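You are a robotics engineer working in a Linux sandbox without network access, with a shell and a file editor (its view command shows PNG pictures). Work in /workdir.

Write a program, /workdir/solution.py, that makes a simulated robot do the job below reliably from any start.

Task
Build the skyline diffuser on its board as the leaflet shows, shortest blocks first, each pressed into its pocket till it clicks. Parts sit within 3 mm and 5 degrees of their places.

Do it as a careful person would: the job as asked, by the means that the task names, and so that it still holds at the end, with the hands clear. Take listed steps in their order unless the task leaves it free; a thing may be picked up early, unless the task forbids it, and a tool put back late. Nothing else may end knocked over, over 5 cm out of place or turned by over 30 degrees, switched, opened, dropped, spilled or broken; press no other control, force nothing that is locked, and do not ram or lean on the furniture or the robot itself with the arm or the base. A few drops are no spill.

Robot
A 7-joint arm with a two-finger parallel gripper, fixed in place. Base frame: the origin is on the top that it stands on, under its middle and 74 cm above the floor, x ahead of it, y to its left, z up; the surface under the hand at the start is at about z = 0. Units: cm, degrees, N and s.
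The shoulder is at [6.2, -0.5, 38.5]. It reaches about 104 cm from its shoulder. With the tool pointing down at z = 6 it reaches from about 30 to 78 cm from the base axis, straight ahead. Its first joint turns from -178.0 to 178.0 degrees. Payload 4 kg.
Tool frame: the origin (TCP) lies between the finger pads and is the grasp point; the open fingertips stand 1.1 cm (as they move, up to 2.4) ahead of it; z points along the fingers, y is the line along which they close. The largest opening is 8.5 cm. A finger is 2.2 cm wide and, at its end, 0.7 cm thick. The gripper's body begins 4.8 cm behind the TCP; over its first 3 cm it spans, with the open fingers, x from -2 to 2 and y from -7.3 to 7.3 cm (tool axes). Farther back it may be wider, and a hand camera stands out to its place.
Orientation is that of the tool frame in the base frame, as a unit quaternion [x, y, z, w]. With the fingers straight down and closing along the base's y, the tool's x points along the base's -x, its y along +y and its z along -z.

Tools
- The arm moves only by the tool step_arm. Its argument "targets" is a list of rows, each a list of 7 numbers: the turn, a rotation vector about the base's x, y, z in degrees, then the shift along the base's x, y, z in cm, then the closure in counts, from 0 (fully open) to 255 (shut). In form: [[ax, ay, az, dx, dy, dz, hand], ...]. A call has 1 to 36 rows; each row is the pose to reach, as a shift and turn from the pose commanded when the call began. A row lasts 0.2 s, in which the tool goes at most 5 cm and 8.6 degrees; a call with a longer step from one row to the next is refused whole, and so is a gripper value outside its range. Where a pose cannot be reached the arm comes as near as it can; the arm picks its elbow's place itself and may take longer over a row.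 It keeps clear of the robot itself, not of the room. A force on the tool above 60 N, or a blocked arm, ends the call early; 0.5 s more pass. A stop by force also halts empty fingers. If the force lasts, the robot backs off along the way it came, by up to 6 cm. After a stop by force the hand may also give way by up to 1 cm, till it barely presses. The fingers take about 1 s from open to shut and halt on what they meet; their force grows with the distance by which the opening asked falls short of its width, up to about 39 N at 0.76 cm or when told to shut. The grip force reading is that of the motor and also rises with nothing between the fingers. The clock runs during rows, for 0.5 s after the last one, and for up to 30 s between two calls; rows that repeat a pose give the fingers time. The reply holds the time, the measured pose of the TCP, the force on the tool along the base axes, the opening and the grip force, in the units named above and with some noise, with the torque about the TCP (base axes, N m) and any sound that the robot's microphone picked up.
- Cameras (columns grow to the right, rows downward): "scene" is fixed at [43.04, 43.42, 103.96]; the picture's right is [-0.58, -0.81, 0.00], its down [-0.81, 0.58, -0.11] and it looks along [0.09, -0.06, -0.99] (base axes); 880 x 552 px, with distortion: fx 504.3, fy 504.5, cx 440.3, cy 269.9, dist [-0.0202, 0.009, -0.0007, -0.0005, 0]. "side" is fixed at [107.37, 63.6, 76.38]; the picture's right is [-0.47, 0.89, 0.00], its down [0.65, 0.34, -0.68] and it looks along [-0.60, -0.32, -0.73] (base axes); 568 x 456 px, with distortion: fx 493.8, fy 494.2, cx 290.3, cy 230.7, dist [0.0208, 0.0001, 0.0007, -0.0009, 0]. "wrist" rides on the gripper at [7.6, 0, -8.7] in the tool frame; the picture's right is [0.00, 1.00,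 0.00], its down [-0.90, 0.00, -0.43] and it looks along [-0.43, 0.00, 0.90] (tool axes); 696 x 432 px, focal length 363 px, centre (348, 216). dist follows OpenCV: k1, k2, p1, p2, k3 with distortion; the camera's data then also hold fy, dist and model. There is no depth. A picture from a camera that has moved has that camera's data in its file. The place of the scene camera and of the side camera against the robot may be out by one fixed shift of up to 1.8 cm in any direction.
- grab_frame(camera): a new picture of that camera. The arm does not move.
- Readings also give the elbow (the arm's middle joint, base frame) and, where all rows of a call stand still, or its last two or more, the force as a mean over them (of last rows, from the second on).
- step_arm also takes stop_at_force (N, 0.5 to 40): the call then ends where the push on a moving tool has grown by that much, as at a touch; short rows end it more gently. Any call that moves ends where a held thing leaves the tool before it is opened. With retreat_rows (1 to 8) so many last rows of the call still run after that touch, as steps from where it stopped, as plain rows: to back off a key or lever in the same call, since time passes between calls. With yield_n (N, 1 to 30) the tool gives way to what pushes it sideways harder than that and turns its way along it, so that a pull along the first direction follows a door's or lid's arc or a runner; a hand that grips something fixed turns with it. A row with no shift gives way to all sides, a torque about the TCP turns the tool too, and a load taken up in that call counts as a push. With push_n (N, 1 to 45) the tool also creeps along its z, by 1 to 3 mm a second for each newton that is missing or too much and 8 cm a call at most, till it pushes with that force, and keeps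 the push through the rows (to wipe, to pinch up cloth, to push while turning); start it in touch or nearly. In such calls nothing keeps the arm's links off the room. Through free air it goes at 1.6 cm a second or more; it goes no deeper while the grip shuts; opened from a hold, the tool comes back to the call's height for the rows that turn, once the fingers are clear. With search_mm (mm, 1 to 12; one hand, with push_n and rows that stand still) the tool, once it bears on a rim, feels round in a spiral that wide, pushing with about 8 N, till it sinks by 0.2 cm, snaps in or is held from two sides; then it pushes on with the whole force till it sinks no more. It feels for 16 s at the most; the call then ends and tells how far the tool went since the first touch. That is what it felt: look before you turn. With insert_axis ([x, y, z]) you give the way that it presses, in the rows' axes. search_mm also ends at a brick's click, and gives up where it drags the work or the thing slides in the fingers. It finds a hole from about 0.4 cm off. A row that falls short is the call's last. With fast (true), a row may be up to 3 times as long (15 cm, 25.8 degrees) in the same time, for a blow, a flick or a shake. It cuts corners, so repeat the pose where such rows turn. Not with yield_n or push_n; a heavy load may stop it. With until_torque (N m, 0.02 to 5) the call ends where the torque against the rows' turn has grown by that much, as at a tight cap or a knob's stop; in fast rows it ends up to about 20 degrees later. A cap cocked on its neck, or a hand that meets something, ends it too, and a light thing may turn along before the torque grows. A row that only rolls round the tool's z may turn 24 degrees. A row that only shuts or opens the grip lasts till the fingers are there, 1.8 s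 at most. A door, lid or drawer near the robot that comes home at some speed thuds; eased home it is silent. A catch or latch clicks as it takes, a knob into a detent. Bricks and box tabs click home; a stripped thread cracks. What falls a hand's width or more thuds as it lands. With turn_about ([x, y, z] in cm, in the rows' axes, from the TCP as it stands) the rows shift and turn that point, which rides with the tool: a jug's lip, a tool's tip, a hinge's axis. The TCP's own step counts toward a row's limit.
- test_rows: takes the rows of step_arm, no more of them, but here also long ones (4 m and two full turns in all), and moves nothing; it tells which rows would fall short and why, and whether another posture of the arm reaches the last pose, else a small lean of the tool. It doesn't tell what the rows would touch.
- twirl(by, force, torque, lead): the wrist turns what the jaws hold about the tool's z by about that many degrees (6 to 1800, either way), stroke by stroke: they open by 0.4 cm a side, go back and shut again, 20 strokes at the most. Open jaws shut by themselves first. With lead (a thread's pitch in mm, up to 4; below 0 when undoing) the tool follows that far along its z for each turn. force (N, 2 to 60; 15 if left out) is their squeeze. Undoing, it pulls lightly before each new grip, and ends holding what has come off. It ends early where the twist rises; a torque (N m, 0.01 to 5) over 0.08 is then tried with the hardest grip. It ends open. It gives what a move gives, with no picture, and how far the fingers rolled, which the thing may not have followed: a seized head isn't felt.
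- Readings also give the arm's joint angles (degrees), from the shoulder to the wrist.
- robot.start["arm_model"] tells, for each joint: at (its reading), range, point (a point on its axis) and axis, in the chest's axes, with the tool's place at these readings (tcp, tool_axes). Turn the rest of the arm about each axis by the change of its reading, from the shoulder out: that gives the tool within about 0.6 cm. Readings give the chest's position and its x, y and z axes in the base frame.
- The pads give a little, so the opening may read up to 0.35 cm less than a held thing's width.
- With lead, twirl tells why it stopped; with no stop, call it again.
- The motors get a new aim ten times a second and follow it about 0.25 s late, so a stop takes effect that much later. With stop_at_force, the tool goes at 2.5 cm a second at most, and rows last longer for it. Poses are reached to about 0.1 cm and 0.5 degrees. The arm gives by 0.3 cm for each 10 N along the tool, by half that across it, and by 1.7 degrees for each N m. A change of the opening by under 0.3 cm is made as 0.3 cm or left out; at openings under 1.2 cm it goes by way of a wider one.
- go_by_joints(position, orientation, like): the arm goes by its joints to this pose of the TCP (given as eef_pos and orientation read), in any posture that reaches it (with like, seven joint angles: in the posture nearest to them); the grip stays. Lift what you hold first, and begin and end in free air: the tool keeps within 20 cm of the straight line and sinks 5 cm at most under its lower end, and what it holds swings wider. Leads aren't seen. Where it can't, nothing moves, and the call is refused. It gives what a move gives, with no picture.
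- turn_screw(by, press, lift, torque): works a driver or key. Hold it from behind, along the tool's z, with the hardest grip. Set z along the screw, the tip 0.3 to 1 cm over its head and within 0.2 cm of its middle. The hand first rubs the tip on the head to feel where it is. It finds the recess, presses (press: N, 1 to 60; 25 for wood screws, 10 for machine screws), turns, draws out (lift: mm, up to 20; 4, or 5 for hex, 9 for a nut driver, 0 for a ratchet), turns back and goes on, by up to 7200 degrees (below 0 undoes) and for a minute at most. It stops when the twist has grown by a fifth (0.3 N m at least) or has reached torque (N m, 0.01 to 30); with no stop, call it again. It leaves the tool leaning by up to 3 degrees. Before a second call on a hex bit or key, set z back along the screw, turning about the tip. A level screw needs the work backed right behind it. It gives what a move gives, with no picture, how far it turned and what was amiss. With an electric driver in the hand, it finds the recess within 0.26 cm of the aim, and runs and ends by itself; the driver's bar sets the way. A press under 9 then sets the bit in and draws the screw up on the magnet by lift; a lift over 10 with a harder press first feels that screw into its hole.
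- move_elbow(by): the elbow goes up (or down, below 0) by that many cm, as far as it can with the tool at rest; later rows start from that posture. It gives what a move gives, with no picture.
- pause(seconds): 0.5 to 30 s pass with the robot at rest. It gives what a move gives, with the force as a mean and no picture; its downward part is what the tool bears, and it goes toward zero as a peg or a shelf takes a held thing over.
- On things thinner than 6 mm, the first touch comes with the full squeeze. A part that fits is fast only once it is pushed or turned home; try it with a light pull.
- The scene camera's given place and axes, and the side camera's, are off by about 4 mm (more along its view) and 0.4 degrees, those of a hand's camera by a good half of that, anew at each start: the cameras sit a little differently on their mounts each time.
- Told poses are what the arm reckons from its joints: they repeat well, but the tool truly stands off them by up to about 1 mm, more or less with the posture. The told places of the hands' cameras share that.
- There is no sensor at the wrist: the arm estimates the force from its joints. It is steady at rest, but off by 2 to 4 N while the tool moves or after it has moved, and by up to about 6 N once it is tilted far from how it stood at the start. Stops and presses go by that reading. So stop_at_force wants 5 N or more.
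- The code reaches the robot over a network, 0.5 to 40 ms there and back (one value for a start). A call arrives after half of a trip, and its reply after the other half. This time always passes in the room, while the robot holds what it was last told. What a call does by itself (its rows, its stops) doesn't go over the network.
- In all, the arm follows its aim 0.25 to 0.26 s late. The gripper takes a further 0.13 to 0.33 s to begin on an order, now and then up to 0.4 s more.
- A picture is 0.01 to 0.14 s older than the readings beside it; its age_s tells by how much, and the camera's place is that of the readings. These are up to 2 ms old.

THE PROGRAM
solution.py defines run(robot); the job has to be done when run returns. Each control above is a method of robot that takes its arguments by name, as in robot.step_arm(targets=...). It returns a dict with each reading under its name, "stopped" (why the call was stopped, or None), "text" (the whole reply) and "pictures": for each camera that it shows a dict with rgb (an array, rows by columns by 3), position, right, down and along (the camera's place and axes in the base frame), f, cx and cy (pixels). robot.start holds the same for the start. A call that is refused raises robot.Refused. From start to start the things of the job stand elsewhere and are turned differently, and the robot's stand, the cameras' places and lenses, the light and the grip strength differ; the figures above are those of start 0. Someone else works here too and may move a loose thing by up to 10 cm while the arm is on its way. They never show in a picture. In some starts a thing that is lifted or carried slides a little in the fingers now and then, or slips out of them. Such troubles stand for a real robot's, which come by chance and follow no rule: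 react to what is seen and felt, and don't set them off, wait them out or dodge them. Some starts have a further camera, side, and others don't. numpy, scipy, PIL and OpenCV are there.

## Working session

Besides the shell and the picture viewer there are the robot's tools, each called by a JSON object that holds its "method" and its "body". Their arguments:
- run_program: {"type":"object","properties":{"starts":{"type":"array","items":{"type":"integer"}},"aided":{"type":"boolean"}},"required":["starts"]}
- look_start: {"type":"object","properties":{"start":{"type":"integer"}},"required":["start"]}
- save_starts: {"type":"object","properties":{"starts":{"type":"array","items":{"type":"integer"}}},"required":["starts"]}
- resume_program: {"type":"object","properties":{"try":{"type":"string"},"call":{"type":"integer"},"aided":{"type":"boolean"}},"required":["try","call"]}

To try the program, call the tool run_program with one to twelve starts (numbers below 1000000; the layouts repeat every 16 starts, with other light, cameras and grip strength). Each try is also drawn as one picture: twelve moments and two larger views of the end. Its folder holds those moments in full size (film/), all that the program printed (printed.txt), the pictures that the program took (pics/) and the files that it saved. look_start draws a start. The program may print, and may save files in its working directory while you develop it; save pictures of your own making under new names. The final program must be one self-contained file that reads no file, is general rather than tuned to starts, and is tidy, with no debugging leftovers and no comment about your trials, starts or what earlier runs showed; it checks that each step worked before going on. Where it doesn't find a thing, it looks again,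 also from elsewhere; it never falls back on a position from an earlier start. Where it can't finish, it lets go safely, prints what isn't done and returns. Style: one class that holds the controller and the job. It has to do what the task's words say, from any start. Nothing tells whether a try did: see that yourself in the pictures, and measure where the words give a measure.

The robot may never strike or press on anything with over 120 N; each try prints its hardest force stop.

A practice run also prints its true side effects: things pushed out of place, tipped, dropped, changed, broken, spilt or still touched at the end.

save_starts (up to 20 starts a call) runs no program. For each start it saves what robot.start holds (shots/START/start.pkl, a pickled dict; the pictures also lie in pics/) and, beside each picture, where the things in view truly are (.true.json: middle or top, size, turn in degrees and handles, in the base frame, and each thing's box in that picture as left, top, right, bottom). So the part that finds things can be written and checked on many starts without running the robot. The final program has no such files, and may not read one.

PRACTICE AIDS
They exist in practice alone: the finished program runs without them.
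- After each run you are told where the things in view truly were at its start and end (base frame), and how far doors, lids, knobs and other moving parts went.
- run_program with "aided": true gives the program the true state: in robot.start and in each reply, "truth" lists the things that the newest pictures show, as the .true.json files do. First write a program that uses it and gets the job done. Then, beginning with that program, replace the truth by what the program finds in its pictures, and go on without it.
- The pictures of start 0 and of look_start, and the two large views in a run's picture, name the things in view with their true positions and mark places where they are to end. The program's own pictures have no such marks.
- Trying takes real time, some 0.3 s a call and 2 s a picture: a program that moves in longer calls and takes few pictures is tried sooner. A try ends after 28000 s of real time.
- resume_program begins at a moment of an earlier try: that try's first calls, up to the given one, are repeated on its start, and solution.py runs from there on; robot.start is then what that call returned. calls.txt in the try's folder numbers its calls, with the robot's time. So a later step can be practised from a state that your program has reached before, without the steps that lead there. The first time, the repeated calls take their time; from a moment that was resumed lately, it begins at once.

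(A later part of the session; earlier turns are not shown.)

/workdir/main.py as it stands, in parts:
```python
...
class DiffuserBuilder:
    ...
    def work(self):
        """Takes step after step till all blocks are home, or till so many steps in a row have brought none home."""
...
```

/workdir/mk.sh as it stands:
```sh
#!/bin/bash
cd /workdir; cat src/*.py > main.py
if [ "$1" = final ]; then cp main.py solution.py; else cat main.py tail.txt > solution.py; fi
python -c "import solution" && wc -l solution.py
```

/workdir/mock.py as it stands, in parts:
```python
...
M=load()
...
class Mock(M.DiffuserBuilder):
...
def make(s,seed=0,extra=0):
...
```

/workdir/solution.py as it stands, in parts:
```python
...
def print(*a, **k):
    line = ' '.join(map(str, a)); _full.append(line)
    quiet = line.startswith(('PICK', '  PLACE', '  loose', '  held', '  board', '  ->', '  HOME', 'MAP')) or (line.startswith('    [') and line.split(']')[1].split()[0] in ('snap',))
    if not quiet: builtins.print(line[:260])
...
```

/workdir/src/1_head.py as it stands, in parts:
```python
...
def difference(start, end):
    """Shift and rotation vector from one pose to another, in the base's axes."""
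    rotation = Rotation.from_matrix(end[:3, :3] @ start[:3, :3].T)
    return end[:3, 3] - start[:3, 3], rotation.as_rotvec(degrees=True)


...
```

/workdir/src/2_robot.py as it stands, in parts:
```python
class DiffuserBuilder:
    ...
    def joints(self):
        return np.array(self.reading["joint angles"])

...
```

```bash
cd /workdir && cat src/5_plan.py src/4_survey.py && cat mock.py short.sh tail.txt
```

```text
    # ---------------------------------------------------------------- planning

    def grips(self, colour):
        """Tool poses in a block's frame, which lean about the line on which the fingers close, and their costs."""
        top = HEIGHT[colour]
        deepest = top - FOOT - 0.3
        depths = np.unique(np.minimum([1.7, 2.1, 3.1, (3.1 + deepest) / 2, deepest], deepest))
        lean, depth = grid(np.arange(-180, 180, 7.5), depths).T
        overhang = 1.1 * np.abs(np.sin(np.radians(lean))) + np.maximum(np.cos(np.radians(lean)), 0)
        level = top - depth + overhang * (np.abs(lean) < 110)
        poses = shift(0, 0, level) @ turn("y", lean) @ DOWN @ shift(0, 0, 1 - self.fingertip(GRIP_GAP))
        free = clearance(poses, self.hand_boxes(NARROW_GAP), self.block_boxes(colour, np.eye(4))) > 0.3
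        return poses[free], np.interp(depth, [1.7, 2.1, 3.1, 10], [1.0, 0.2, 0, 1.0])[free]

    def rate(self, tools, *without, gap=NARROW_GAP):
        """What it costs to have the hand at each of these poses; inf where it can't go down to them."""
        flat, costs = tools.reshape(-1, 4, 4), np.full(tools.shape[:-2], np.inf)
        some = np.nonzero((flat[:, 2, 0] > -0.55) & (np.abs(flat[:, 2, 1]) < 0.6) & (flat[:, 2, 2] < 0.05))[0]
        joints, fits = self.inverse(flat[some])
        column = [joints]
        for lift in (4, 8, 13):
            joints, fits_above = self.inverse(shift(0, 0, lift) @ flat[some], column[-1])
            fits &= fits_above & (np.abs(joints - column[-1]).max(1) < 30)
            column.append(joints)
        fits[fits] = clearance(flat[some[fits]], self.hand_boxes(gap), self.obstacles(*without), 0.2) > 0.1
        poses, column = flat[some[fits]], np.array(column)[:, fits]
        room = clearance(poses, self.hand_boxes(WIDE_GAP), self.room_boxes() + self.loose_boxes(*without))
        margin = np.minimum(column - JOINT_LOW, JOINT_HIGH - column).min((0, 2))
        agility = np.min([self.agility(joints) for joints in column], axis=0)
        tilt = np.degrees(np.arccos(np.clip(-poses[:, 2, 2], -1, 1)))
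        to_wall = distance_to(carry(poses, [(0, 0, -self.links[2])])[:, 0], self.wall_boxes()).min(1)
        costs.flat[some[fits]] = ((tilt / 40) ** 2 + 2 * np.maximum(-poses[:, 2, 0], 0) + 4 * np.abs(poses[:, 2, 1])
                                  + 1.2 * (1 - room) + np.maximum(1 - margin / 12, 0)
                                  + np.sum((column[-1][:, [4, 6]] / (100, 280)) ** 2, axis=1)
                                  + np.interp(agility / AGILITY, [0.6, 1, 1.5], [10, 1, 0])
                                  + np.interp(to_wall, [8, 16], [6, 0]))
        for failed in self.failed_poses:
            costs += 2.0 * (np.abs(tools - failed) / (0.3, 0.3, 0.3, 2.0) < 1).all((-1, -2))
        return costs

    def table_poses(self, block):
        """Upright and lying poses for a block, at spots that are roomy and well away from the table's rim."""
        spots = carry(self.board.pose, grid(np.arange(-36, 37, 2), np.arange(-30, 31, 2), [HALF]))
        spots = spots[self.inland(spots) > 0.5]
        others = self.room_boxes() + self.loose_boxes(block) + [self.board_box()]
        room = distance_to(spots, others).min(1)
        scores = (np.minimum(room, 9) + 0.4 * np.minimum(self.inland(spots), RIM) - 50 * (room < 2 * HALF)
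                  - 0.1 * np.abs(norm(spots[:, :2] - self.shoulder[:2], axis=1) - 52))
        chosen = []
        for _ in range(10):
            chosen.append(spots[np.argmax(scores)])
            scores[norm(spots - chosen[-1], axis=1) < 6] = -np.inf
        ways = np.concatenate(self.resting_poses(block.colour))[::2]
        poses = (shift(*np.array(chosen).T[:2], 0)[:, None] @ ways).reshape(-1, 4, 4)
        return poses[clearance(poses, self.block_boxes(block.colour, np.eye(4)), others, 2.5) > 2]

    def free_cells(self, colour):
        filled = [block.cell for block in self.in_state("set", "seated")]
        return [cell for cell in self.colours if self.colours[cell] == colour and cell not in filled]

    def rate_seats(self, block, grips):
        """Costs of setting a block in, by free pocket, quarter turn and grip. A leaning hand is a last resort."""
        seats = np.array([self.seat(cell) for cell in self.free_cells(block.colour)])
        tools = seats[:, None, None] @ QUARTERS[:, None] @ grips
        off_board = norm((tools @ self.lens - self.board.pose)[..., :2, 3], axis=-1)
        leaning = np.interp(-tools[..., 2, 2], [0.45, 0.46, 0.9, 0.93], [np.inf, 4 * REGRIP, 4 * REGRIP, 0])
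        return self.rate(tools, block) + 0.04 * off_board + leaning

    def rate_put_downs(self, block, grips):
        """Poses on the table, and by pose, quarter turn and grip the costs of going on from there with new grips."""
        poses = self.table_poses(block)
        later, costs = self.grips(block.colour)
        visits = self.rate(poses[:, None, None] @ QUARTERS[:, None] @ later, block).min(1)
        to_go = self.rate_seats(block, later).min((0, 1))
        fees = REGRIP * (1 + ramp(RIM - self.inland(poses[:, :3, 3]), RIM))
        for _ in range(3):
            onward = fees + np.minimum(np.min(visits + costs + to_go, axis=1), DEAD_END)
            to_go = np.minimum(to_go, np.min(visits + onward[:, None], axis=0, initial=np.inf))
        if block.colour != self.colour_in_turn():
            onward += 8 * ramp(16 - self.distance_to_work(poses[:, :3, 3]), 12)
        return poses, self.rate(poses[:, None, None] @ QUARTERS[:, None] @ grips, block) + onward[:, None, None]

    def distance_to_work(self, points):
        work = [block for block in self.in_state("loose") if block.colour == self.colour_in_turn()]
        return np.min([norm(points - block.pose[:3, 3], axis=1) for block in work], axis=0, initial=100)

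    def rate_picks(self, block, regrip, *without):
        """A block's grips, and what it costs to take it by each and get it into its pocket."""
        grips, costs = self.grips(block.colour)
        picks = self.rate(block.pose @ QUARTERS[:, None] @ grips, block, *without) + costs
        some = np.isfinite(picks).any(0)
        grips, picks = grips[some], picks[:, some]
        onward = np.full(len(grips), np.inf)
        if block.colour == self.colour_in_turn():
            onward = self.rate_seats(block, grips).min((0, 1))
        if regrip and len(grips):
            onward = np.minimum(onward, self.rate_put_downs(block, grips)[1].min((0, 1), initial=np.inf))
        return (QUARTERS[:, None] @ grips).reshape(-1, 4, 4), (picks + onward).ravel()

    def choose_pick(self, blocks):
        """The cheapest of these blocks to take and its grip, or None."""
        best, choice = np.inf, None
        for regrip in (False, True):
            for block in blocks:
                grips, costs = self.rate_picks(block, regrip)
                if len(costs) and costs.min() + 0.5 * block.moves < best:
                    best, choice = costs.min() + 0.5 * block.moves, (block, grips[np.argmin(costs)])
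            if best < REGRIP + 2:
                break
        return choice

    def blocks_in_way(self, block):
        """The fewest loose blocks that would have to go for the hand to grip this one, or else to drag it."""
        others = [other for other in self.in_state("loose") if other is not block]
        grips, costs = self.rate_picks(block, True, *others)
        tools, costs = block.pose @ grips[np.isfinite(costs)], costs[np.isfinite(costs)]
        if not len(tools) or not others:
            body = self.block_boxes(block.colour, np.eye(4))
            return [other for other in others if not other.moves
                    and clearance(block.pose[None], body, self.block_boxes(other.colour, other.pose), 4) < 4]
        hits = np.array([clearance(tools, self.hand_boxes(WIDE_GAP), self.block_boxes(other.colour, other.pose)) < 0.5
                         for other in others])
        best = np.argmin(costs + np.array([4 + 4 * other.moves for other in others]) @ hits)
        return [other for other, hit in zip(others, hits[:, best]) if hit]

    def touching(self, point, tools):
        """The tool's poses, shifted till the shut fingertips rest on a point."""
        tips = tools @ shift(np.clip(-10 * tools[..., 2, 0], -1.1, 1.1), 0, self.fingertip(0))
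        return shift(*(point - tips[..., :3, 3]).T) @ tools

    def top_of(self, block):
        """The point on a block's surface that lies above the middle of its body."""
        pose, half = self.block_boxes(block.colour, block.pose)[0]
        return pose[:3, 3] + (0, 0, np.min(half / np.maximum(np.abs(pose[2, :3]), 1e-6)))

    def rate_touches(self, block):
        """Poses in which the shut fingertips rest on a block, and their costs; an upright hand is cheapest by far."""
        spin, lean = grid(np.arange(0, 360, 15), [0, 5, 10, 20, 35, 50]).T
        touches = self.touching(self.top_of(block), turn("z", spin) @ turn("y", lean) @ DOWN)
        return touches, self.rate(touches, block, gap=0) + 0.5 * lean

    def choose_drag(self, block):
        """Where to press on a block that can't be gripped as it lies, and the shift that takes it to where it can."""
        touches, costs = self.rate_touches(block)
        angle, length = grid(np.radians(np.arange(0, 360, 30)), [3, 6, 10]).T
        ways = np.c_[length * np.cos(angle), length * np.sin(angle), 0 * angle]
        moves = shift(*ways.T)
        paths = shift(*np.linspace(0, ways, 6).T) @ block.pose
        others = self.room_boxes() + self.kit_boxes(block)[1:]
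        room = clearance(paths.reshape(-1, 4, 4), self.block_boxes(block.colour, np.eye(4)), others, 5).reshape(-1, 6)
        grips = (QUARTERS[:, None] @ self.grips(block.colour)[0]).reshape(-1, 4, 4)
        picks = np.minimum(self.rate(moves[:, None] @ block.pose @ grips, block).min(1), DEAD_END)
        squeeze = np.maximum(np.minimum(room[:, 0], 0.3) - room.min(1), 0)
        outward = norm((moves @ block.pose - self.board.pose)[:, :2, 3], axis=1)
        picks += 100 * squeeze - room[:, -1] + 0.3 * length + 0.2 * outward + self.random.normal(size=len(ways))
        costs = costs + self.rate(moves[:, None] @ touches, block, gap=0) + picks[:, None]
        if not np.isfinite(costs.min()):
            raise RuntimeError(f"the hand can't get at the {block.colour} block")
        way, touch = np.unravel_index(np.argmin(costs), costs.shape)
        return touches[touch], ways[way]

    def opening_for(self, tool, block):
        """How wide the fingers can open there."""
        room = [clearance(tool[None], self.finger_boxes(gap), self.obstacles(block))[0] for gap in (NARROW_GAP, WIDE_GAP)]
        return WIDE_GAP if room[1] > min(room[0] - 0.05, 0.3) else NARROW_GAP
    # ---------------------------------------------------------------- looking round

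    def look_at(self, target, distance=46.0, lean=20.0, spin=0.0):
        """Takes a wrist picture of a point, from the free pose nearest to the lean and spin asked; [] if there is none."""
        options = grid(np.arange(-20, 56, 5), spin + np.array([0, -30, 30]), [0, 8])
        axes = (turn("z", self.bearing(np.asarray(target))) @ turn("y", -options[:, 0])
                @ turn("z", 180 + options[:, 1]) @ DOWN)
        aim = self.lens @ turn("x", 17 if self.held else 7) @ shift(0, 0, distance + options[:, 2])
        poses = shift(*(target - (axes @ aim)[:, :3, 3]).T) @ axes
        joints, fits = self.inverse(poses)
        fits &= self.agility(joints) > AGILITY
        fits &= clearance(poses, self.hand_boxes(FULL_GAP), self.obstacles(), 2.5) > 2
        fits &= poses[:, 2, 3] > (19 if self.sheet or distance < 35 else 31)
        costs = np.abs(options[:, 0] - lean) + np.abs(options[:, 1] - spin) + 2 * options[:, 2]
        for pick in [i for i in np.argsort(costs) if fits[i]][:3]:
            try:
                self.travel(poses[pick])
                view = self.look()
                view.hand += grown(self.load_boxes(self.tool), 1.0)
                return [view]
            except self.troubles as reason:
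                print(f"A view is out of reach: {reason}")
        return []

    def overview(self, places, **how):
        """Pictures of places on the table, given in the board's frame."""
        return [view for x, y in places for view in self.look_at(carry(self.board.pose, [(x, y, 0)])[0], **how)]

    def leave_start(self):
        """Lifts the hand and swings it toward the work before the wrist turns, since a wall may be near."""
        self.rise(max(40 - self.tool[2, 3], 2))
        swing = (self.bearing(self.board.pose[:3, 3]) - self.bearing(self.tool[:3, 3]) + 180) % 360 - 180
        swings = np.linspace(0, swing, 2 + int(abs(swing) / 60))[1:]
        self.follow(self.joints + np.outer(swings, np.eye(7)[0]))

    def find_board(self):
        """Finds the board, and on it calibrates the wrist camera's mount and colours. Returns the pictures."""
        scene = self.make_view(self.robot.start["pictures"]["scene"], False)
        self.board = Record(pose=self.spot_board([scene]).pose)
        self.leave_start()
        for spin in (0, 60, -60):
            views = self.overview([(21, -3), (-21, -3), (0, -3)], spin=spin)
            spotted = self.spot_board(views)
            self.board.pose, self.mount = spotted.pose, np.eye(4)
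            fit = self.fit_board(views, calibrate=True)
            if fit.support > 0.6:
                self.set_board(fit.pose)
                for side in (-120, 0, 120):
                    views += self.look_at(self.board.pose[:3, 3] + (0, 0, BOARD_TOP), 29, 0, side)
                fit = self.fit_board(views, reaches=(0.8, 0.5, 0.3, 0.2, 0.15), calibrate=True)
            if fit.support > 0.7 and len(views) >= 4:
                self.set_board(fit.pose)
                self.measure_wood(views)
                return views
            fixed = [self.look(name) for name in self.robot.start["pictures"] if name != "wrist"]
            self.board.pose = max((self.spot_board([view]) for view in fixed), key=lambda found: found.total).pose
        raise RuntimeError("the board was not found")

    def measure_wood(self, views):
        rim = carry(self.board.pose, grid([-8.7, 8.7], np.linspace(-9, 9, 12), [BOARD_TOP]))
        shades = [sample(view.image, self.project(view, carry(inv(self.eye(view)), rim))[None])[0][
                      self.in_sight(view, rim, [])] for view in views]
        self.wood = np.median(np.concatenate(shades), axis=0) + 2
        for view in views:
            view.paints = None

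    def read_leaflet(self, views):
        for spin in (0, 60, -60, None):
            self.sheet = None
            self.sheet = self.spot_sheet(views)
            target = carry(self.board.pose, [(0, 16, 0)])[0]
            if self.sheet:
                self.colours = self.read_map(views)
                target = carry(self.sheet.pose @ turn("x", SHEET_LEAN), [(*MAP_MIDDLE, 0)])[0]
            if self.colours:
                return
            if spin is not None:
                views += self.look_at(target, 40, spin=spin)
        raise RuntimeError("the leaflet could not be read")

    def inspect(self, colour, views, spot):
        """Looks at a spot from three sides, and adds the block of that colour if there is one."""
        close = [view for side in (-120, 0, 120) for view in self.look_at(spot, 33, 0, side)]
        views += close
        missing = self.missing(colour)
        self.find_blocks(colour, views)
        if close and self.missing(colour) == missing:
            spot = self.spot_stray(colour, views, [], spot)
            block = spot is not None and self.find_stray(colour, close + views[:3], spot)
            self.blocks += [block] if block else []

    def take_stock(self, views):
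        """Finds all loose blocks, looking closer and from further places for as long as some are missing."""
        self.blocks, inspected = self.in_state("held", "set", "seated"), []
        for places, spin in (([], 0), ([(17, -14), (-17, -14)], 50), ([(17, 8), (-17, 8)], -50),
                             ([(36, -3), (-36, -3)], 0), ([(0, -22)], 0)):
            views += self.overview(places, spin=spin + self.random.uniform(-20, 20))
            for colour in filter(self.missing, reversed(HEIGHT)):
                self.find_blocks(colour, views)
            for colour in filter(self.missing, HEIGHT):
                spot = self.spot_stray(colour, views, [spot for paint, spot in inspected if paint == colour])
                if spot is not None and len(inspected) < 4:
                    inspected.append((colour, spot))
                    self.inspect(colour, views, spot)
            if not any(map(self.missing, HEIGHT)):
                break
        for block in self.in_state("loose"):
            self.table_points.append(block.pose[:2, 3])
            for cell in self.free_cells(block.colour):
                off = inv(self.seat(cell)) @ block.pose
                square = np.abs(off[:3, :3]).max(1).min() > 0.99 and off[2, 2] > 0
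                if square and (np.abs(off[:3, 3]) < (0.4, 0.4, 1.0)).all() and self.jammed.count(cell) < 2:
                    block.state, block.cell, block.pose = "set", cell, self.seat(cell)

    def prepare(self):
        views = self.find_board()
        self.read_leaflet(views)
        self.take_stock(views)

    def survey(self):
        """Finds the board and the loose blocks anew, after something was not as the model had it."""
        views, self.doubtful = self.doubtful, []
        if not self.held:
            self.set_gap(FULL_GAP)
        for spin in (0, 70, -70):
            places = [(0, -8)] if spin else [(21, -3), (-21, -3), (0, -3)]
            views += self.overview(places, spin=spin + self.random.uniform(-15, 15))
            before = self.board.pose
            fits = [self.fit_board(views)]
            self.set_board(self.spot_board(views).pose)
            fits.append(self.fit_board(views))
            best = max(fits, key=lambda fit: fit.support * fit.seen)
            self.set_board(best.pose if best.support > 0.5 else before)
            if best.support > 0.5:
                break
        else:
            raise RuntimeError("the board was not found again")
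        self.sheet = self.spot_sheet(views) or self.sheet
        self.take_stock(views)

from dev import *
M=load()
from scipy.spatial.transform import Rotation as Rot
from numpy.linalg import norm, inv
SH=pickle.load(open('sheets.pkl','rb')); SH[10]=(SH[10][0],SH[10][0]@M.shift(0,22,0))
ST={}
class Ref(Exception): pass
class Mock(M.DiffuserBuilder):
    def setq(s,q):
        T=s.forward(q[None])[0]; s.reading=dict(s.reading,**{'eef_pos':T[:3,3],'orientation':Rot.from_matrix(T[:3,:3]).as_quat(),'joint angles':q,'stopped':None})
        if s.held: s.held.pose=s.tool@inv(s.grip)
    def move(s,goal,guard=None):
        if guard in (6,7): goal=M.shift(0,0,.3)@goal
        o,r=M.difference(s.tool,goal); T=s.tool
        for f in np.linspace(0,1,6)[1:]:
            P=M.shift(*(T[:3,3]+f*o)); P[:3,:3]=Rot.from_rotvec(r*f,degrees=True).as_matrix()@T[:3,:3]
            q,fit=s.inverse(P[None],s.joints); s.setq(q[0]); a=s.agility(q)[0]
            if a<0.035 or (np.abs(q[0])>[175,126,175,145,175,117,175]).any(): s.notes.add(f'!q{q[0].round()}a{a:.3f}')
        return True
    def follow(s,postures):
        s.pieces+=len(postures); s.top=max(s.top,s.forward(postures)[:,2,3].max())
        if len(postures)>1: s.out+=f'~{len(postures)}'
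        s.setq(postures[-1])
    def set_gap(s,g): s.reading=dict(s.reading,finger_gap=3.7 if g==0 else g)
    def look(s,*a): return M.Record(hand=[])
    def check_loose(s,*a): pass
    def check_held(s,*a): pass
    def check_board(s,*a): pass
    def shows(s,*a): return True
    def press(s,f): s.clicked=True
    def survey(s):
        n=len(s.overview([(21, -3), (-21, -3), (0, -3)]))
        if n<3: s.notes.add(f'views{n}')
    def choose_drag(s,k):
        t,w=super().choose_drag(k); s.out+=f' DRAG{k.colour[0]}{tl(t)}:{norm(w):.0f}'; k.pose=M.shift(*w)@k.pose; return t,w
    def lift(s,by):
        p=s.tool[:2,3]; super().lift(by)
        if s.held and norm(s.tool[:2,3]-p)>.5: s.out+="/"
    def take(s,k,g): s.out+=f' {k.colour[0]}{tl(k.pose@g)}'; super().take(k,g)
    def insert(s,c,q): s.out+=f'>{tl(s.grip)}'; super().insert(c,q)
    def put_down(s,p,v): s.out+=f">T{chr(117) if p[2,2]>.5 else chr(108)}{tl(p@s.grip)}@{s.inland(p[:3,3]):.0f}"; super().put_down(p,v)
def make(s,seed=0,extra=0):
    if s not in ST: ST[s]=start(s)
    st=ST[s]; rng=np.random.default_rng(seed*100+s)
    b=Mock(types.SimpleNamespace(start=st,Refused=Ref)); b.out=''; b.notes=set(); b.pieces=0; b.top=0
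    b.board=M.Record(pose=SH[s][0]); b.sheet=M.Record(pose=SH[s][1])
    b.colours={(i,j):{'R':'red','Y':'yellow','K':'black','T':'teal'}[c] for i,r in enumerate('RYKT TK-R KYRY YRTK'.split()) for j,c in enumerate(r) if c!='-'}
    TT=truth0(s)[1:]
    for t in sorted(TT,key=lambda t:t['tilt']):
        col,P=true_poses(M,t); others=b.room_boxes()+b.loose_boxes()+[b.board_box()]
        cl=M.clearance(np.array(P),M.DiffuserBuilder.block_boxes(col,np.eye(4)),others)
        P=[p for p,c in zip(P,cl) if c>min(0,cl.max()-.01)]
        b.blocks.append(M.Record(colour=col,pose=P[rng.integers(len(P))],state='loose',cell=None,slack=M.ON_TABLE,moves=0,was_home=False))
    b.table_points+=[k.pose[:2,3] for k in b.blocks]
    for k in rng.permutation(15)[:extra]:
        k=b.blocks[k]
        for _ in range(200):
            g=b.resting_poses(k.colour)[rng.choice(3,p=[.15,.15,.7])]; f=rng.uniform(0,.8)
            xy=(1-f)*k.pose[:2,3]+f*b.board.pose[:2,3]+rng.normal(size=2)*3
            p=M.shift(*xy,0)@M.turn('z',rng.uniform(0,360))@g[0]
            if M.clearance(p[None],b.block_boxes(k.colour,np.eye(4)),b.room_boxes()+b.loose_boxes(k)+[b.board_box()])[0]>0: k.pose=p; break
    b.setq(np.array([b.bearing(b.board.pose[:3,3]),16,0,100,0,43,0.]))
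    return b
if __name__=='__main__':
    import io,contextlib
    extra=int(sys.argv[1]); 
    for seed in eval(sys.argv[2]):
      for s in (eval(sys.argv[3]) if len(sys.argv)>3 else range(16)):
        b=make(s,seed,extra); t=time.time(); f=io.StringIO()
        with contextlib.redirect_stdout(f): b.work(); b.withdraw()
        msgs=f.getvalue().splitlines()
        print(s,seed,len(b.in_state('seated')),f'{time.time()-t:.0f}s',b.out.replace('0>0','')[:330],list(b.notes)[:3] or '',(len(msgs),set(msgs)) if msgs else '',flush=True)
cat $* | sed -E 's/ [ytrb](0|8|15|23)?\/*(>[0-9]+)?( |$)/ /g; s/ [ytrb](0|8|15|23)?\/*(>[0-9]+)?( |$)/ /g; s/ [ytrb](0|8|15|23)?\/*(>[0-9]+)?( |$)/ /g; s/\///g; s/ [ytrb]0~[0-9]>0//g'


# ================================================================ development tail (not part of the final program)
import pickle, time, traceback, builtins, sys
_full = []
def print(*a, **k):
    line = ' '.join(map(str, a)); _full.append(line)
    quiet = line.startswith(('PICK', '  PLACE', '  loose', '  held', '  board', '  ->', '  HOME', 'MAP')) or (line.startswith('    [') and line.split(']')[1].split()[0] in ('snap',))
    if not quiet: builtins.print(line[:260])
np.set_printoptions(suppress=True, precision=2, linewidth=200)
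class _Rec:
    def __init__(s, robot):
        s.r = robot; s.start = robot.start; s.Refused = robot.Refused; s.log = []; s.truth = robot.start.get('truth')
    def __getattr__(s, name):
        f = getattr(s.r, name)
        def call(**kw):
            try: r = f(**kw)
            except s.Refused as e:
                s.log.append((name, kw, str(e))); print('REFUSED', name, e); raise
            d = dict(r)
            if name == 'grab_frame':
                s.truth = r.get('truth'); d['pictures'] = {c: {k: v for k, v in p.items() if k != 'rgb'} for c, p in r['pictures'].items()}
            s.log.append((name, kw, d))
            st = r.get('stopped') or ''
            if 'as much as was asked' in st: st = 'touch'
            if st == 'touch' and not r.get('heard'): return r
            if name != 'grab_frame' and (st or r.get('heard') or norm(r['contact_force']) > 19 or 'search_mm' in kw): print(f"    [{len(s.log)}] {'SEARCH ' * ('search_mm' in kw)}{st} {r.get('heard') or ''} F={r['contact_force']} {r.get('the tool went since the first touch') or ''} z={r['eef_pos'][2]}")
            return r
        return call
def _err(b, k):
    if not b.robot.truth: return ''
    c = carry(k.pose, [(0, 0, HEIGHT[k.colour] / 2)])[0]
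    T = [t for t in b.robot.truth if k.colour in t['name']]
    if not T: return 'none'
    t = min(T, key=lambda t: norm(c - t['centre']))
    return f"err {c - t['centre']} tilt {np.degrees(np.arccos(min(1, k.pose[2, 2]))):.1f}/{t['tilt']}"
def _wrap(name, after):
    f = getattr(DiffuserBuilder, name)
    def g(s, *a, **kw):
        t = time.process_time(); r = f(s, *a, **kw); after(s, r, time.process_time() - t, *a, **kw); return r
    setattr(DiffuserBuilder, name, g)
_last = {}
def _tilt(T): return round(np.degrees(np.arccos(np.clip(-T[2, 2], -1, 1))))
_wrap('fit_block', lambda s, r, t, *a, **k: _last.update(block=r))
_wrap('fit_board', lambda s, r, t, *a, **k: _last.update(board=r))
_wrap('find_board', lambda s, r, t: print('BOARD', s.board.pose[:2, 3], np.r_[difference(np.eye(4), s.mount)], round(_last['board'].support, 2), len(r), 't', s.reading['t']))
_wrap('read_leaflet', lambda s, r, t, v: print('MAP', ''.join(s.colours.get((i, j), '-')[0] for i in range(4) for j in range(4)), s.sheet.pose[:2, 3], len(v)))
_wrap('take_stock', lambda s, r, t, v: print('STOCK', len(s.blocks), 'views', len(v), f'cpu {t:.0f}', [(k.colour[0], k.pose[:3, 3].round(1).tolist(), float(round(k.pose[2, 2], 1))) for k in s.in_state('loose') if k.pose[2, 2] < .9 or k.slack is ANY_WAY], 't', s.reading['t']))
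_wrap('choose_pick', lambda s, r, t, b: print('PICK', r and (r[0].colour, r[0].pose[:2, 3], 'tilt', _tilt(r[0].pose @ r[1]), 'lean', _tilt(r[1])), f'cpu {t:.1f} [{len(s.robot.log)}] t', s.reading['t']))
_wrap('choose_place', lambda s, r, t, **k: print('  PLACE', r[1] or (r[0][:3, 3], r[0][2, 2]), f'cpu {t:.1f}'))
_wrap('check_loose', lambda s, r, t, k, v: print(f"  loose {_last['block'].support:.2f}/{_last['block'].seen}", _err(s, k)))
_ch = DiffuserBuilder.check_held
def _check_held(s, view):
    g = s.grip; _ch(s, view); d = np.r_[difference(shift(0, 0, -1) @ inv(g) @ g @ shift(0, 0, 1), shift(0, 0, -1) @ inv(s.grip) @ g @ shift(0, 0, 1))]
    print(f"  held {_last['block'].support:.2f}/{_last['block'].seen} moved {d[[0,1,2,4]]}", _err(s, s.held))
DiffuserBuilder.check_held = _check_held
_cb = DiffuserBuilder.check_board
def _check_board(s, view):
    p = s.board.pose
    try: _cb(s, view)
    finally: print(f"  board {_last['board'].support:.2f}/{_last['board'].seen} moved {np.r_[difference(p, s.board.pose)][[0, 1, 5]]}")
DiffuserBuilder.check_board = _check_board
_lg = DiffuserBuilder.let_go
def _let_go(s, state):
    k = s.held
    if state == 'set': print('  ->', state, 'z', round(k.pose[2, 3], 2))
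    _lg(s, state)
DiffuserBuilder.let_go = _let_go
_wrap('press_home', lambda s, r, t, k, T: print('  HOME' if s.clicked else '  NO CLICK', k.cell))
_wrap('choose_drag', lambda s, r, t, k: print('DRAG', k.colour, k.pose[:3, 3], _tilt(r[0]), r[1], len(s.robot.log)))
_wrap('inspect', lambda s, r, t, c, v, p: print('INSPECT', c, p, s.missing(c), len(s.robot.log)))
def run(robot):
    rec = _Rec(robot); b = DiffuserBuilder(rec)
    try: b.build()
    except Exception: traceback.print_exc(file=__import__('sys').stdout)
    pass
    print('END t', b.reading['t'], 'calls', len(rec.log), 'seated', len(b.in_state('seated')))
    open('full.txt', 'w').write('\n'.join(_full))
    pickle.dump((dict(robot.start), rec.log), open('log.pkl', 'wb'))
```

```bash
cd /workdir && cat src/3_see.py
```

```text
    # ---------------------------------------------------------------- pictures

    @staticmethod
    def camera_pose(picture):
        pose = shift(*picture["position"])
        axes = np.array([picture["right"], picture["down"], picture["along"]]).T
        pose[:3, :3] = Rotation.from_matrix(axes).as_matrix()
        return pose

    def make_view(self, picture, on_hand):
        matrix = np.array([[picture["f"], 0, picture["cx"] - 0.5],
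                           [0, picture.get("fy", picture["f"]), picture["cy"] - 0.5], [0, 0, 1]])
        image = np.array(picture["rgb"], np.float32)
        if "dist" in picture:
            image = cv2.undistort(image, matrix, np.array(picture["dist"], float))
        return Record(image=cv2.GaussianBlur(image, (0, 0), 0.6), focal=np.diag(matrix)[:2], centre=matrix[:2, 2],
                      told=self.camera_pose(picture), on_hand=on_hand, paints=None,
                      hand=[(self.tool @ pose, half) for pose, half in self.finger_boxes(self.reading["finger_gap"])])

    def look(self, camera="wrist"):
        return self.make_view(self.robot.grab_frame(camera=camera)["pictures"][camera], camera == "wrist")

    def eye(self, view):
        return view.told @ self.mount if view.on_hand else view.told

    @staticmethod
    def project(view, seen):
        """Pixels of points given in the camera's frame."""
        return seen[..., :2] / np.maximum(seen[..., 2:], 0.3) * view.focal + view.centre

    def cover(self, view, boxes):
        """The pixels that these boxes take up."""
        mask = np.zeros(view.image.shape[:2], np.uint8)
        for solid in boxes:
            seen = carry(inv(self.eye(view)), corners(solid))
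            if seen[:, 2].max() > 1:
                cv2.fillConvexPoly(mask, cv2.convexHull(np.round(self.project(view, seen)).astype(np.int32)), 1)
        return mask > 0

    def paints(self, view):
        """For each paint, from 0 to 1, how much each pixel looks like it. The board's wood is the yardstick."""
        if view.paints is None:
            raw = cv2.GaussianBlur(view.image, (0, 0), 0.8) + 2
            view.paints = {"label": ramp(np.log(raw[..., 2] / raw[..., 0]) + 0.35, 0.5),
                           "light": np.log(raw[..., 1])}
            if self.wood is not None and view.on_hand:
                r, g, b = np.log(raw / self.wood).transpose(2, 0, 1)
                warm, cool, light = r - g, b - g, np.maximum(r, g)
                plain = ramp(0.33 - np.abs(warm), 0.12)
                found = {"yellow": ramp(-0.36 - cool, 0.2) * ramp(0.03 - warm - 0.2 * cool, 0.08),
                         "teal": ramp(-0.38 - warm, 0.2) * ramp(0.1 - warm * 0.5 - cool, 0.1),
                         "red": ramp(warm + 0.25 * cool - 0.36, 0.16),
                         "black": plain * ramp(b - r - 0.67 * light - 0.6, 0.25) * ramp(-0.2 - light, 0.3),
                         "paper": plain * ramp(cool - 0.1, 0.1) * ramp(light + 0.9, 0.3)}
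                found["wood"] = np.clip(1 - sum(found.values()) - view.paints["label"], 0, 1)
                view.paints.update(found)
        return view.paints

    def votes(self, view, paint, known=()):
        """An image that is above 0 where the paint shows, below 0 where it doesn't, 0 where nothing can be told."""
        paints = self.paints(view)
        if paint == "light":
            vote = np.clip(8 * (paints[paint] - cv2.GaussianBlur(paints[paint], (0, 0), 5)), -1, 1)
        elif paint in HEIGHT:
            others = sum(paints[colour] for colour in HEIGHT if colour != paint)
            vote = 2 * paints[paint] - 1 + 0.9 * np.minimum(others, 1 - paints[paint])
        else:
            vote = 2 * paints[paint] - 1
        vote[self.cover(view, grown(view.hand if view.on_hand else [], 0.1) + list(known))] = 0
        return vote.astype(np.float32)

    # ---------------------------------------------------------------- finding things by their paint

    def evidence(self, views, votes, patches, poses):
        """For each pose, the summed votes of the patches, and the most that they could have come to."""
        total, most = np.zeros((2, len(poses)))
        for paint in {part.paint for part in patches}:
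            points, normals, weights = (np.concatenate([getattr(part, name) for part in patches if part.paint == paint])
                                        for name in ("points", "normals", "weights"))
            for view, vote in zip(views, votes):
                for first in range(0, len(poses), 2000):
                    some = slice(first, first + 2000)
                    relative = inv(self.eye(view)) @ poses[some]
                    seen = carry(relative, points)
                    eyes = inv(relative)[:, :3, 3]
                    facing = np.maximum(eyes @ normals.T - (points * normals).sum(1), 0) / norm(eyes, axis=1)[:, None]
                    shown = sample(vote[paint], self.project(view, seen)) * facing
                    total[some] += shown @ weights
                    most[some] += np.abs(shown) @ np.abs(weights)
        return total, most

    def polish(self, views, votes, patches, pose, pivot, spread, rounds=7):
        """Improves a pose by ever smaller random trials about a pivot of its own."""
        for size in np.geomspace(1, 0.15, rounds):
            changes = self.random.normal(size=(40 * np.count_nonzero(spread), 6)) * spread * size
            changes[0] = 0
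            middle = shift(*carry(pose, [pivot])[0])
            trials = middle @ twist(changes) @ inv(middle) @ pose
            total, most = self.evidence(views, votes, patches, trials)
            pose = trials[np.argmax(total)]
        return Record(pose=pose, total=total.max(), share=total.max() / max(most[np.argmax(total)], 1e-6))

    @staticmethod
    def block_patches(colour, pose=np.eye(4)):
        across, top = np.linspace(-1.55, 1.55, 5), HEIGHT[colour]
        levels = np.linspace(FOOT + 0.35, top - 0.35, int(top * 0.7) + 1)
        faces = [(np.eye(4), grid(across, across, [top]), 4 * HALF ** 2, (0, 0, 1)),
                 (np.eye(4), grid(across * 0.7, across * 0.7, [0]), -2 * FOOT_HALF ** 2, (0, 0, -1))]
        faces += [(turn("z", 90 * side), grid([HALF], across, levels), 2 * HALF * (top - FOOT), (1, 0, 0))
                  for side in range(4)]
        return [patch(colour, carry(pose @ side, points), area, (pose @ side)[:3, :3] @ normal)
                for side, points, area, normal in faces]

    def spot_board(self, views):
        """The board's rough pose, from its label, a cool strip amid wood, and from its ribs and blocks."""
        middle, top = np.mean(LABEL_Y), [BOARD_TOP]
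        along, across = np.linspace(-6.6, 6.6, 15), np.array([-1.0, 1.0])
        label = [patch("label", grid(along, middle + 0.5 * across, top), 2.0),
                 patch("label", grid(along, middle + 1.3 * across, top), -2.0),
                 patch("label", grid(7.7 * across, middle + 0.4 * across, top), -0.6)]
        patches = list(label)
        filled = {block.cell: block.colour for block in self.in_state("set", "seated")}
        ring = np.array([(1, 0, 0), (-1, 0, 0), (0, 1, 0), (0, -1, 0)])
        for cell, (x, y) in POCKETS.items():
            if cell in filled:
                top_face = self.block_patches(filled[cell], shift(x, y, POCKET_FLOOR))[0]
                patches.append(patch(filled[cell], top_face.points[::3], 0.2))
            else:
                patches += [patch("light", (x, y, BOARD_TOP) + size * ring, weight)
                            for size, weight in ((2.0, 0.15), (1.35, -0.15))]
        votes = [{paint: self.votes(view, paint) for paint in {part.paint for part in patches}} for view in views]
        spots = grid(np.arange(-40, 100, 0.7), np.arange(-100, 100, 0.7), top)
        spots = spots[np.abs(norm(spots - self.shoulder, axis=1) - 62) < 28]
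        around = 1.3 * np.r_[ring, grid(0.7 * across, 0.7 * across, [0])]
        thin = [patch("label", 0.3 * ring, 1.0), patch("label", around, -1.0)]
        order = np.argsort(-self.evidence(views, votes, thin, shift(*spots.T))[0])[:700]
        strips = (shift(*spots[order, :2].T, 0)[:, None] @ turn("z", np.arange(0, 180, 5))).reshape(-1, 4, 4)
        scores, trials = self.evidence(views, votes, label, strips @ shift(0, -middle, 0))[0], []
        for _ in range(3):
            strip = strips[np.argmax(scores)]
            scores[norm(strips[:, :3, 3] - strip[:3, 3], axis=1) < 6] = -np.inf
            trials += [self.polish(views, votes, patches, strip @ turn("z", flip) @ shift(0, -middle, 0),
                                   (0, middle, 0), np.array([0.6, 0.6, 0, 0, 0, 3])) for flip in (0, 180)]
        return max(trials, key=lambda trial: trial.total)

    def spot_sheet(self, views):
        """The leaflet, if it shows: its margin is paper, while its map and the table beside it are not."""
        face = turn("x", SHEET_LEAN)
        along, up = np.linspace(-SHEET_HALF + 0.5, SHEET_HALF - 0.5, 30), np.linspace(1, 13, 8)
        beside = np.linspace(0, 6, 5)
        patches = [patch("paper", carry(face, grid(along, [0.3, 0.9], [0])), 3.0),
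                   patch("paper", carry(face, grid(along[[0, -1]], up, [0])), 2.0),
                   patch("paper", carry(face, grid([-19.5, -9.5, 4.0, 6.2, 19.0], up, [0])), 2.0),
                   patch("paper", carry(face @ shift(*MAP_MIDDLE, 0), grid(beside - 3, beside - 3, [0])), -4.0),
                   patch("paper", grid(along, [-0.4, -1.5], [0]), -3.0),
                   patch("paper", carry(face, grid([-SHEET_HALF - 0.6, SHEET_HALF + 0.6], beside, [0])), -2.0)]
        votes = [{"paper": self.votes(view, "paper")} for view in views]
        around = grid(np.arange(0, 360, 4), np.arange(-24, 25, 3), np.arange(10, 40, 1.5))
        poses = self.board.pose @ turn("z", around[:, 0]) @ shift(around[:, 1], around[:, 2], 0)
        if self.sheet:
            poses = self.sheet.pose @ twist(grid(*[np.arange(-12, 12.1, 1.5)] * 2, [0], [0], [0], np.arange(-28, 29, 4)))
        total, most = self.evidence(views, votes, patches, poses)
        found = self.polish(views, votes, patches, poses[np.argmax(total - 0.5 * most)], (0, 0, 0),
                            np.array([1.5, 1.5, 0, 0, 0, 3]), 9)
        return found if found.share > 0.85 and found.total > 5 else None

    def read_map(self, views):
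        """The colour of each pocket on the leaflet's map from above; empty if it can't be read."""
        slots = [colour for colour in HEIGHT for _ in range(COUNT[colour])]
        marks = np.array([grid([x - 1, x + 1], [y - 1, y + 1], [0]) for x, y in POCKETS.values()]) * MAP_SCALE
        best, colours = 0, {}
        for x, y in MAP_MIDDLE + grid(np.linspace(-1.2, 1.2, 7), np.linspace(-0.8, 0.8, 5)):
            points = carry(self.sheet.pose @ turn("x", SHEET_LEAN) @ shift(x, y, 0), marks)
            shown, looks = np.zeros((len(POCKETS), len(slots))), np.zeros((len(POCKETS), 1))
            for view in views:
                pixels = self.project(view, carry(inv(self.eye(view)), points))
                free = self.in_sight(view, points.reshape(-1, 3), self.solids()).reshape(points.shape[:2])
                shown += np.array([(sample(self.paints(view)[colour], pixels) * free).sum(1) for colour in slots]).T
                looks += free.sum(1, keepdims=True)
            shown /= np.maximum(looks, 1)
            cells, picks = linear_sum_assignment(-shown)
            if shown[cells, picks].sum() > best and np.sum(shown[cells, picks] < 0.5) <= 1:
                best, colours = shown[cells, picks].sum(), {cell: slots[pick] for cell, pick in zip(POCKETS, picks)}
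        return colours

    def resting_poses(self, colour):
        """Ways for a block to rest with its body's middle over the origin, in groups: upright, upside down, lying."""
        top = HEIGHT[colour]
        lying = shift(-(top + FOOT) / 2, 0, HALF) @ turn("y", 90)
        square = turn("z", np.arange(0, 90, 15))
        return [square, square @ shift(0, 0, top) @ turn("y", 180), turn("z", np.arange(0, 360, 15)) @ lying]

    def unexplained(self, colour, views, *ignored):
        """The votes for a colour, but for those that the blocks of the model account for."""
        known = [self.block_boxes(colour, block.pose)[0] for block in self.blocks if block.colour == colour]
        return [{colour: self.votes(view, colour, grown(known, 0.1) + list(ignored))} for view in views]

    def painted_spots(self, colour, views, votes, levels):
        """Free spots round the board that show a paint in most views, the likeliest first, and their odds."""
        spots = grid(np.arange(-50, 51), np.arange(-40, 41), levels)
        odds = 1 - 0.7 * ramp(np.max(np.abs(spots[:, :2]) - (36, 30), axis=1), 10)
        spots = carry(self.board.pose, spots)
        total, most = self.evidence(views, votes, [patch(colour, np.zeros((1, 3)), 1.0)], shift(*spots.T))
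        good = np.nonzero(total > np.maximum(0.45 * most, 0.4))[0]
        good = good[distance_to(spots[good], self.room_boxes() + self.solids()).min(1) > 1]
        good = good[np.argsort(-(total * odds)[good])[:500]]
        return spots[good], odds[good]

    def find_blocks(self, colour, views):
        """Adds the blocks of a colour that rest on the table and that the model lacks."""
        top, patches, groups = HEIGHT[colour], self.block_patches(colour), self.resting_poses(colour)
        pivot, spread = (0, 0, (top + FOOT) / 2), np.array([0.5, 0.5, 0, 0, 0, 7])
        votes = self.unexplained(colour, views)
        wide = [{colour: cv2.dilate(vote[colour], np.ones((7, 7)))} for vote in votes]
        spots, odds = self.painted_spots(colour, views, wide, [HALF])
        poses = (shift(*spots.T[:2], 0)[:, None] @ np.concatenate(groups)).reshape(-1, 4, 4)
        kinds = np.concatenate([np.full(len(group), kind) for kind, group in enumerate(groups)])
        kinds, odds = np.tile(kinds, len(spots)), np.repeat(odds, len(kinds))
        scores = self.evidence(views, votes, patches, poses)[0]
        middles = carry(poses, [pivot])[:, 0]
        for _ in range(self.missing(colour) + 10):
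            if not self.missing(colour) or not len(poses) or np.max(scores * odds) < 3:
                return
            near = norm(middles[:, :2] - middles[np.argmax(scores * odds), :2], axis=1) < 2 + top / 3
            ranks = scores * odds * near
            picks = [np.argmax(ranks * (kinds == kind)) for kind in set(kinds[ranks > 3])]
            trials = [self.polish(views, votes, patches, poses[pick], pivot, spread) for pick in picks]
            block = self.confirm(colour, trials, views, ON_TABLE)
            if block:
                self.blocks.append(block)
                votes = self.unexplained(colour, views)
                stale = (scores > 3) & (norm(middles - block.pose[:3, 3], axis=1) < 25)
                scores[stale] = self.evidence(views, votes, patches, poses[stale])[0]
            else:
                for pick in picks:
                    odds[(kinds == kinds[pick]) & (norm(middles - middles[pick], axis=1) < 3)] = 0

    def spot_stray(self, colour, views, ruled_out, around=None):
        """The middle of the likeliest heap of a paint that no block accounts for, or None."""
        votes = [{colour: cv2.GaussianBlur(cv2.dilate(vote[colour], np.ones((13, 13))), (0, 0), 8)}
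                 for vote in self.unexplained(colour, views, self.sheet_box())]
        spots = self.painted_spots(colour, views, votes, np.arange(2, 18))[0]
        for spot in ruled_out:
            spots = spots[norm(spots - spot, axis=1) > 6]
        if around is not None:
            spots = spots[norm(spots - around, axis=1) < 9]
        if len(spots):
            heap = spots[norm(spots - spots[0], axis=1) < 1 + HEIGHT[colour] * 0.7]
            return heap[:int(2 * HEIGHT[colour])].mean(0)

    def find_stray(self, colour, views, spot):
        """The block whose middle is near a spot, in whatever way it has come to rest there; or None."""
        pivot, patches = (0, 0, (HEIGHT[colour] + FOOT) / 2), self.block_patches(colour)
        votes = self.unexplained(colour, views)
        heights = np.linspace(-0.99, 0.99, 120)
        turns = (turn("z", 137.5 * np.arange(120)) @ turn("y", np.degrees(np.arccos(heights))))[:, None]
        turns = (turns @ turn("z", np.arange(0, 90, 18))).reshape(-1, 4, 4) @ shift(0, 0, -pivot[2])
        middles = np.tile(spot, (len(turns), 1))
        for stride in (1.2, 0.7, 0.4):
            tried = middles[:, None] + stride * np.r_[np.zeros((1, 3)), np.eye(3), -np.eye(3), grid(*[(-0.7, 0.7)] * 3)]
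            poses = shift(*np.moveaxis(tried, 2, 0)) @ turns[:, None]
            scores = self.evidence(views, votes, patches, poses.reshape(-1, 4, 4))[0].reshape(len(turns), -1)
            middles = tried[np.arange(len(turns)), np.argmax(scores, axis=1)]
        poses = (shift(*middles.T) @ turns)[np.argsort(-scores.max(1))[:12]]
        spread = np.array([0.3, 0.3, 0.3, 6, 6, 6])
        return self.confirm(colour, [self.polish(views, votes, patches, pose, pivot, spread, 4) for pose in poses],
                            views, ANY_WAY)

    def confirm(self, colour, trials, views, slack):
        """Of trial poses, the block whose edges show best and that has room, if any. Either end may be the foot."""
        best, found = 0, None
        body, obstacles = grown(self.block_boxes(colour, np.eye(4))[:1], -0.5), self.obstacles()
        for trial in trials:
            if trial.share < 0.45 or trial.total < 0.5 * max(other.total for other in trials):
                continue
            flipped = trial.pose @ shift(0, 0, HEIGHT[colour] + FOOT) @ turn("x", 180)
            for pose in (trial.pose,) if slack is ON_TABLE and abs(flipped[2, 2]) > 0.5 else (trial.pose, flipped):
                block = Record(colour=colour, pose=pose, state="loose", cell=None, slack=slack, moves=0, was_home=False)
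                fit = self.fit_block(block, views, slack)
                block.pose = fit.pose
                score = fit.contrast * (1.1 if fit.pose[2, 2] > 0.9 else 1)
                if fit.support > 0.6 and fit.seen > 25 and score > best and clearance(fit.pose[None], body, obstacles) > 0:
                    best, found = score, block
        return found

    def missing(self, colour):
        return COUNT[colour] - sum(block.colour == colour for block in self.blocks)

    # ---------------------------------------------------------------- fitting things by their edges

    def solids(self, *without):
        """The boxes that can hide an edge."""
        return ([self.board_box(POCKET_LIP - 0.1)] + self.boxes_of(["loose"], without, 0.15)
                + self.boxes_of(["held", "set", "seated"], without, -0.03))

    def in_sight(self, view, points, solids):
        eye = self.eye(view)
        seen = carry(inv(eye), points)
        pixels = self.project(view, seen)
        free = (seen[:, 2] > 2) & (pixels > 4).all(1) & (pixels < np.array(view.image.shape[1::-1]) - 5).all(1)
        free[free] = ~hidden(eye[:3, 3], points[free], solids + view.hand)
        return free

    def match_edges(self, view, edges, pose, solids, reach):
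        """Looks across each visible edge point, as far as reach, for the edge in the picture."""
        counts = [len(edge.points) for edge in edges]
        along, middle, faces, paint = (np.repeat([getattr(edge, name) for edge in edges], counts, axis=0)
                                       for name in ("along", "middle", "faces", "paint"))
        points, part = np.concatenate([edge.points for edge in edges]), np.repeat(1 / np.array(counts), counts)
        relative = inv(self.eye(view)) @ pose
        sight = inv(relative)[:3, 3] - points
        widths = view.focal[0] * np.einsum("nfi,ni->nf", faces, sight / np.sum(sight ** 2, axis=1, keepdims=True))
        crease = widths.min(1) > 1
        keep = np.where(crease, widths.min(1), widths.max(1)) > 2.5
        keep[keep] = self.in_sight(view, carry(pose, points[keep]), solids)
        within = self.project(view, carry(relative, points + 0.1 * (middle - points)))[None]
        for colour in set(HEIGHT) & set(self.paints(view)):
            keep &= (sample(self.paints(view)[colour], within)[0] < 0.6) | ~np.isin(paint, list(set(HEIGHT) - {colour}))
        if not keep.any():
            return None
        points, crease, paint = points[keep], crease[keep], paint[keep]
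        seen = carry(relative, points)
        pixels = self.project(view, seen)
        tangent = self.project(view, carry(relative, points + 0.05 * along[keep])) - pixels
        tangent /= np.maximum(norm(tangent, axis=1, keepdims=True), 1e-9)
        normal = tangent[:, ::-1] * (1, -1)
        inward = self.project(view, carry(relative, points + 0.05 * (middle[keep] - points))) - pixels
        normal[(normal * inward).sum(1) > 0] *= -1
        scale = view.focal[0] / seen[:, 2]
        stride = np.maximum(reach * scale, 3.5) / 10
        line = pixels[:, None] + (stride[:, None] * np.arange(-11, 12))[..., None] * normal[:, None]
        out, side = (np.maximum(stride, 1)[:, None] * normal)[:, None], 1.2 * tangent[:, None]
        inner, outer = (sum(sample(view.image, line + sign * out + k * side) for k in (-1, 0, 1)) / 3 for sign in (-1, 1))
        step = np.where((paint == "pocket")[:, None], np.maximum((outer - inner).sum(2), 0) / np.sqrt(3),
                        norm(outer - inner, axis=2))
        score = step / (norm(inner + outer, axis=2).mean(1, keepdims=True) / 2 + 25)
        for name in set(paint) & set(self.paints(view)):
            rows = paint == name
            inside, outside = (sample(self.paints(view)[name], line[rows] + sign * 2.5 * out[rows]) for sign in (-1, 1))
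            beyond = 1.0 if name == "wood" else np.where(crease[rows, None], 0.1 + 0.9 * outside, 1 - 0.5 * outside)
            score[rows] *= (0.1 + 0.9 * inside) * beyond
        score[:, 1:-1] *= (step[:, 1:-1] >= step[:, :-2]) & (step[:, 1:-1] >= step[:, 2:])
        best = 1 + np.argmax(score[:, 1:-1] * np.exp(-(np.arange(-10, 11) / 11) ** 2), axis=1)
        every = np.arange(len(points))
        before, peak, after = (step[every, best + k] for k in (-1, 0, 1))
        fraction = np.clip(0.5 * (after - before) / np.maximum(2 * peak - before - after, 1e-6), -0.5, 0.5)
        target = pixels + (stride * (best - 11 + fraction))[:, None] * normal
        return Record(view=view, points=points, target=target, normal=normal, scale=scale, score=score[every, best],
                      weight=ramp(score[every, best] - 0.06, 0.08), paint=paint, part=part[keep] * np.where(paint == "wood", 0.1, 1))

    def fit(self, edges, pose, frame, slack, views, solids, reaches, calibrate=False):
        """Moves a pose, about a frame and within its slack, till the edges lie on those in the pictures.

        solids(pose) gives what may hide them. With calibrate, the camera's mount is fitted too.
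        """
        start, mount, change = pose, self.mount, np.zeros(12)
        prior = np.diag(1 / np.r_[slack, ON_MOUNT if calibrate else np.full(6, 1e-5)] ** 2)
        result = Record(pose=pose, support=0.0, seen=0, contrast=0.0, spread=slack)
        for reach in reaches:
            matches = [match for view in views if (match := self.match_edges(view, edges, pose, solids(pose), reach))]
            if not matches:
                break
            weight, scale, score, part = (np.concatenate([getattr(match, name) for match in matches])
                                          for name in ("weight", "scale", "score", "part"))
            for softness in (0.6, 0.4, 0.3, 0.25):
                errors, slopes = map(np.concatenate, zip(*(self.edge_errors(match, pose, frame) for match in matches)))
                trust = weight / (1 + (errors / np.maximum(softness * reach * scale, 0.8)) ** 2) ** 2
                normal = slopes.T @ (slopes * trust[:, None]) + prior
                change += np.linalg.solve(normal, slopes.T @ (errors * trust) - prior @ change)
                pose = frame @ twist(change[:6]) @ inv(frame) @ start
                if calibrate:
                    self.mount = mount @ twist(change[6:])
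            close = np.abs(errors) < np.maximum(0.12 * scale, 1.3)
            result = Record(pose=pose, support=np.average(close * weight, weights=part), seen=len(errors), matches=matches,
                            contrast=np.sum(close * np.minimum(score, 0.2) - 0.06), errors=errors,
                            spread=np.sqrt(np.diag(inv(normal)))[:6])
        return result

    def edge_errors(self, match, pose, frame):
        """How far each edge point is from its match, in pixels, and how pose and mount change that."""
        eye = self.eye(match.view)
        seen = carry(inv(eye) @ pose, match.points)
        errors = ((match.target - self.project(match.view, seen)) * match.normal).sum(1)
        pull = np.c_[match.normal, -(match.normal * seen[:, :2]).sum(1) / seen[:, 2]] * match.view.focal[0] / seen[:, 2:]
        to_frame = inv(frame) @ eye
        framed = pull @ to_frame[:3, :3].T
        degree = np.radians(1)
        return errors, np.c_[framed, degree * np.cross(carry(to_frame, seen), framed), -pull, -degree * np.cross(seen, pull)]

    def fit_block(self, block, views, slack, reaches=(0.8, 0.4, 0.2), frame=None):
        body, foot = self.block_boxes(block.colour, np.eye(4))
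        others = self.solids(block)
        return self.fit(edges_of(body, block.colour) + edges_of(foot, "wood"), block.pose,
                        shift(*(block.pose @ body[0])[:3, 3]) if frame is None else frame, slack, views,
                        lambda pose: others + grown(self.block_boxes(block.colour, pose), -0.03), reaches)

    def fit_board(self, views, slack=ON_TABLE, reaches=(0.8, 0.4, 0.2), calibrate=False):
        """Fits the rim, the label, the empty pockets and the blocks that are seated."""
        top, frame = (BOARD_TOP, BOARD_TOP), np.eye(4)
        edges = edges_of(box(frame, (-BOARD_X, BOARD_X), (-BOARD_Y, BOARD_Y), top), "wood", 0.6)
        edges += edges_of(box(frame, LABEL_X, LABEL_Y, top), "label")
        filled = {block.cell: block.colour for block in self.in_state("set", "seated")}
        for cell, (x, y) in POCKETS.items():
            if cell in filled:
                edges += edges_of(self.block_boxes(filled[cell], shift(x, y, POCKET_FLOOR))[0], filled[cell], 0.5)
            else:
                span = (-POCKET_HALF, POCKET_HALF)
                edges += edges_of(box(shift(x, y, POCKET_LIP), span, span, (0, 0)), "pocket", 0.6)
        start = self.board.pose

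        def solids(pose):
            self.set_board(pose)
            return self.solids()

        fit = self.fit(edges, start, start, slack, views, solids, reaches, calibrate)
        self.set_board(start)
        return fit
```

```bash
cd /workdir && ./mk.sh && cat > t32.py <<'E'
from mock import *
b=make(13,0,0)
tk=Mock.take
def take(s,k,g):
    tk(s,k,g)
    d=np.r_[M.difference(g,s.grip)]
    if np.abs(d).max()>.05: print(k.colour,d.round(2),s.joints.round())
Mock.take=take
b.work(); print(b.out)
E
python t32.py
```

```text
1607 solution.py
teal [ 2.12  0.   -0.2   0.   -3.94  0.  ] [-27.  42.   0. 127.   0.   7.  18.]
 y0/>0 y8>8 y0/>0 y23/>23 t8/>8 t0>0 t8>Tu4@22 t0>0 r0/>0 r0/>0 r15/>15 r15/>15 b0>0 b0/>0 b8/>8 b0>0
```

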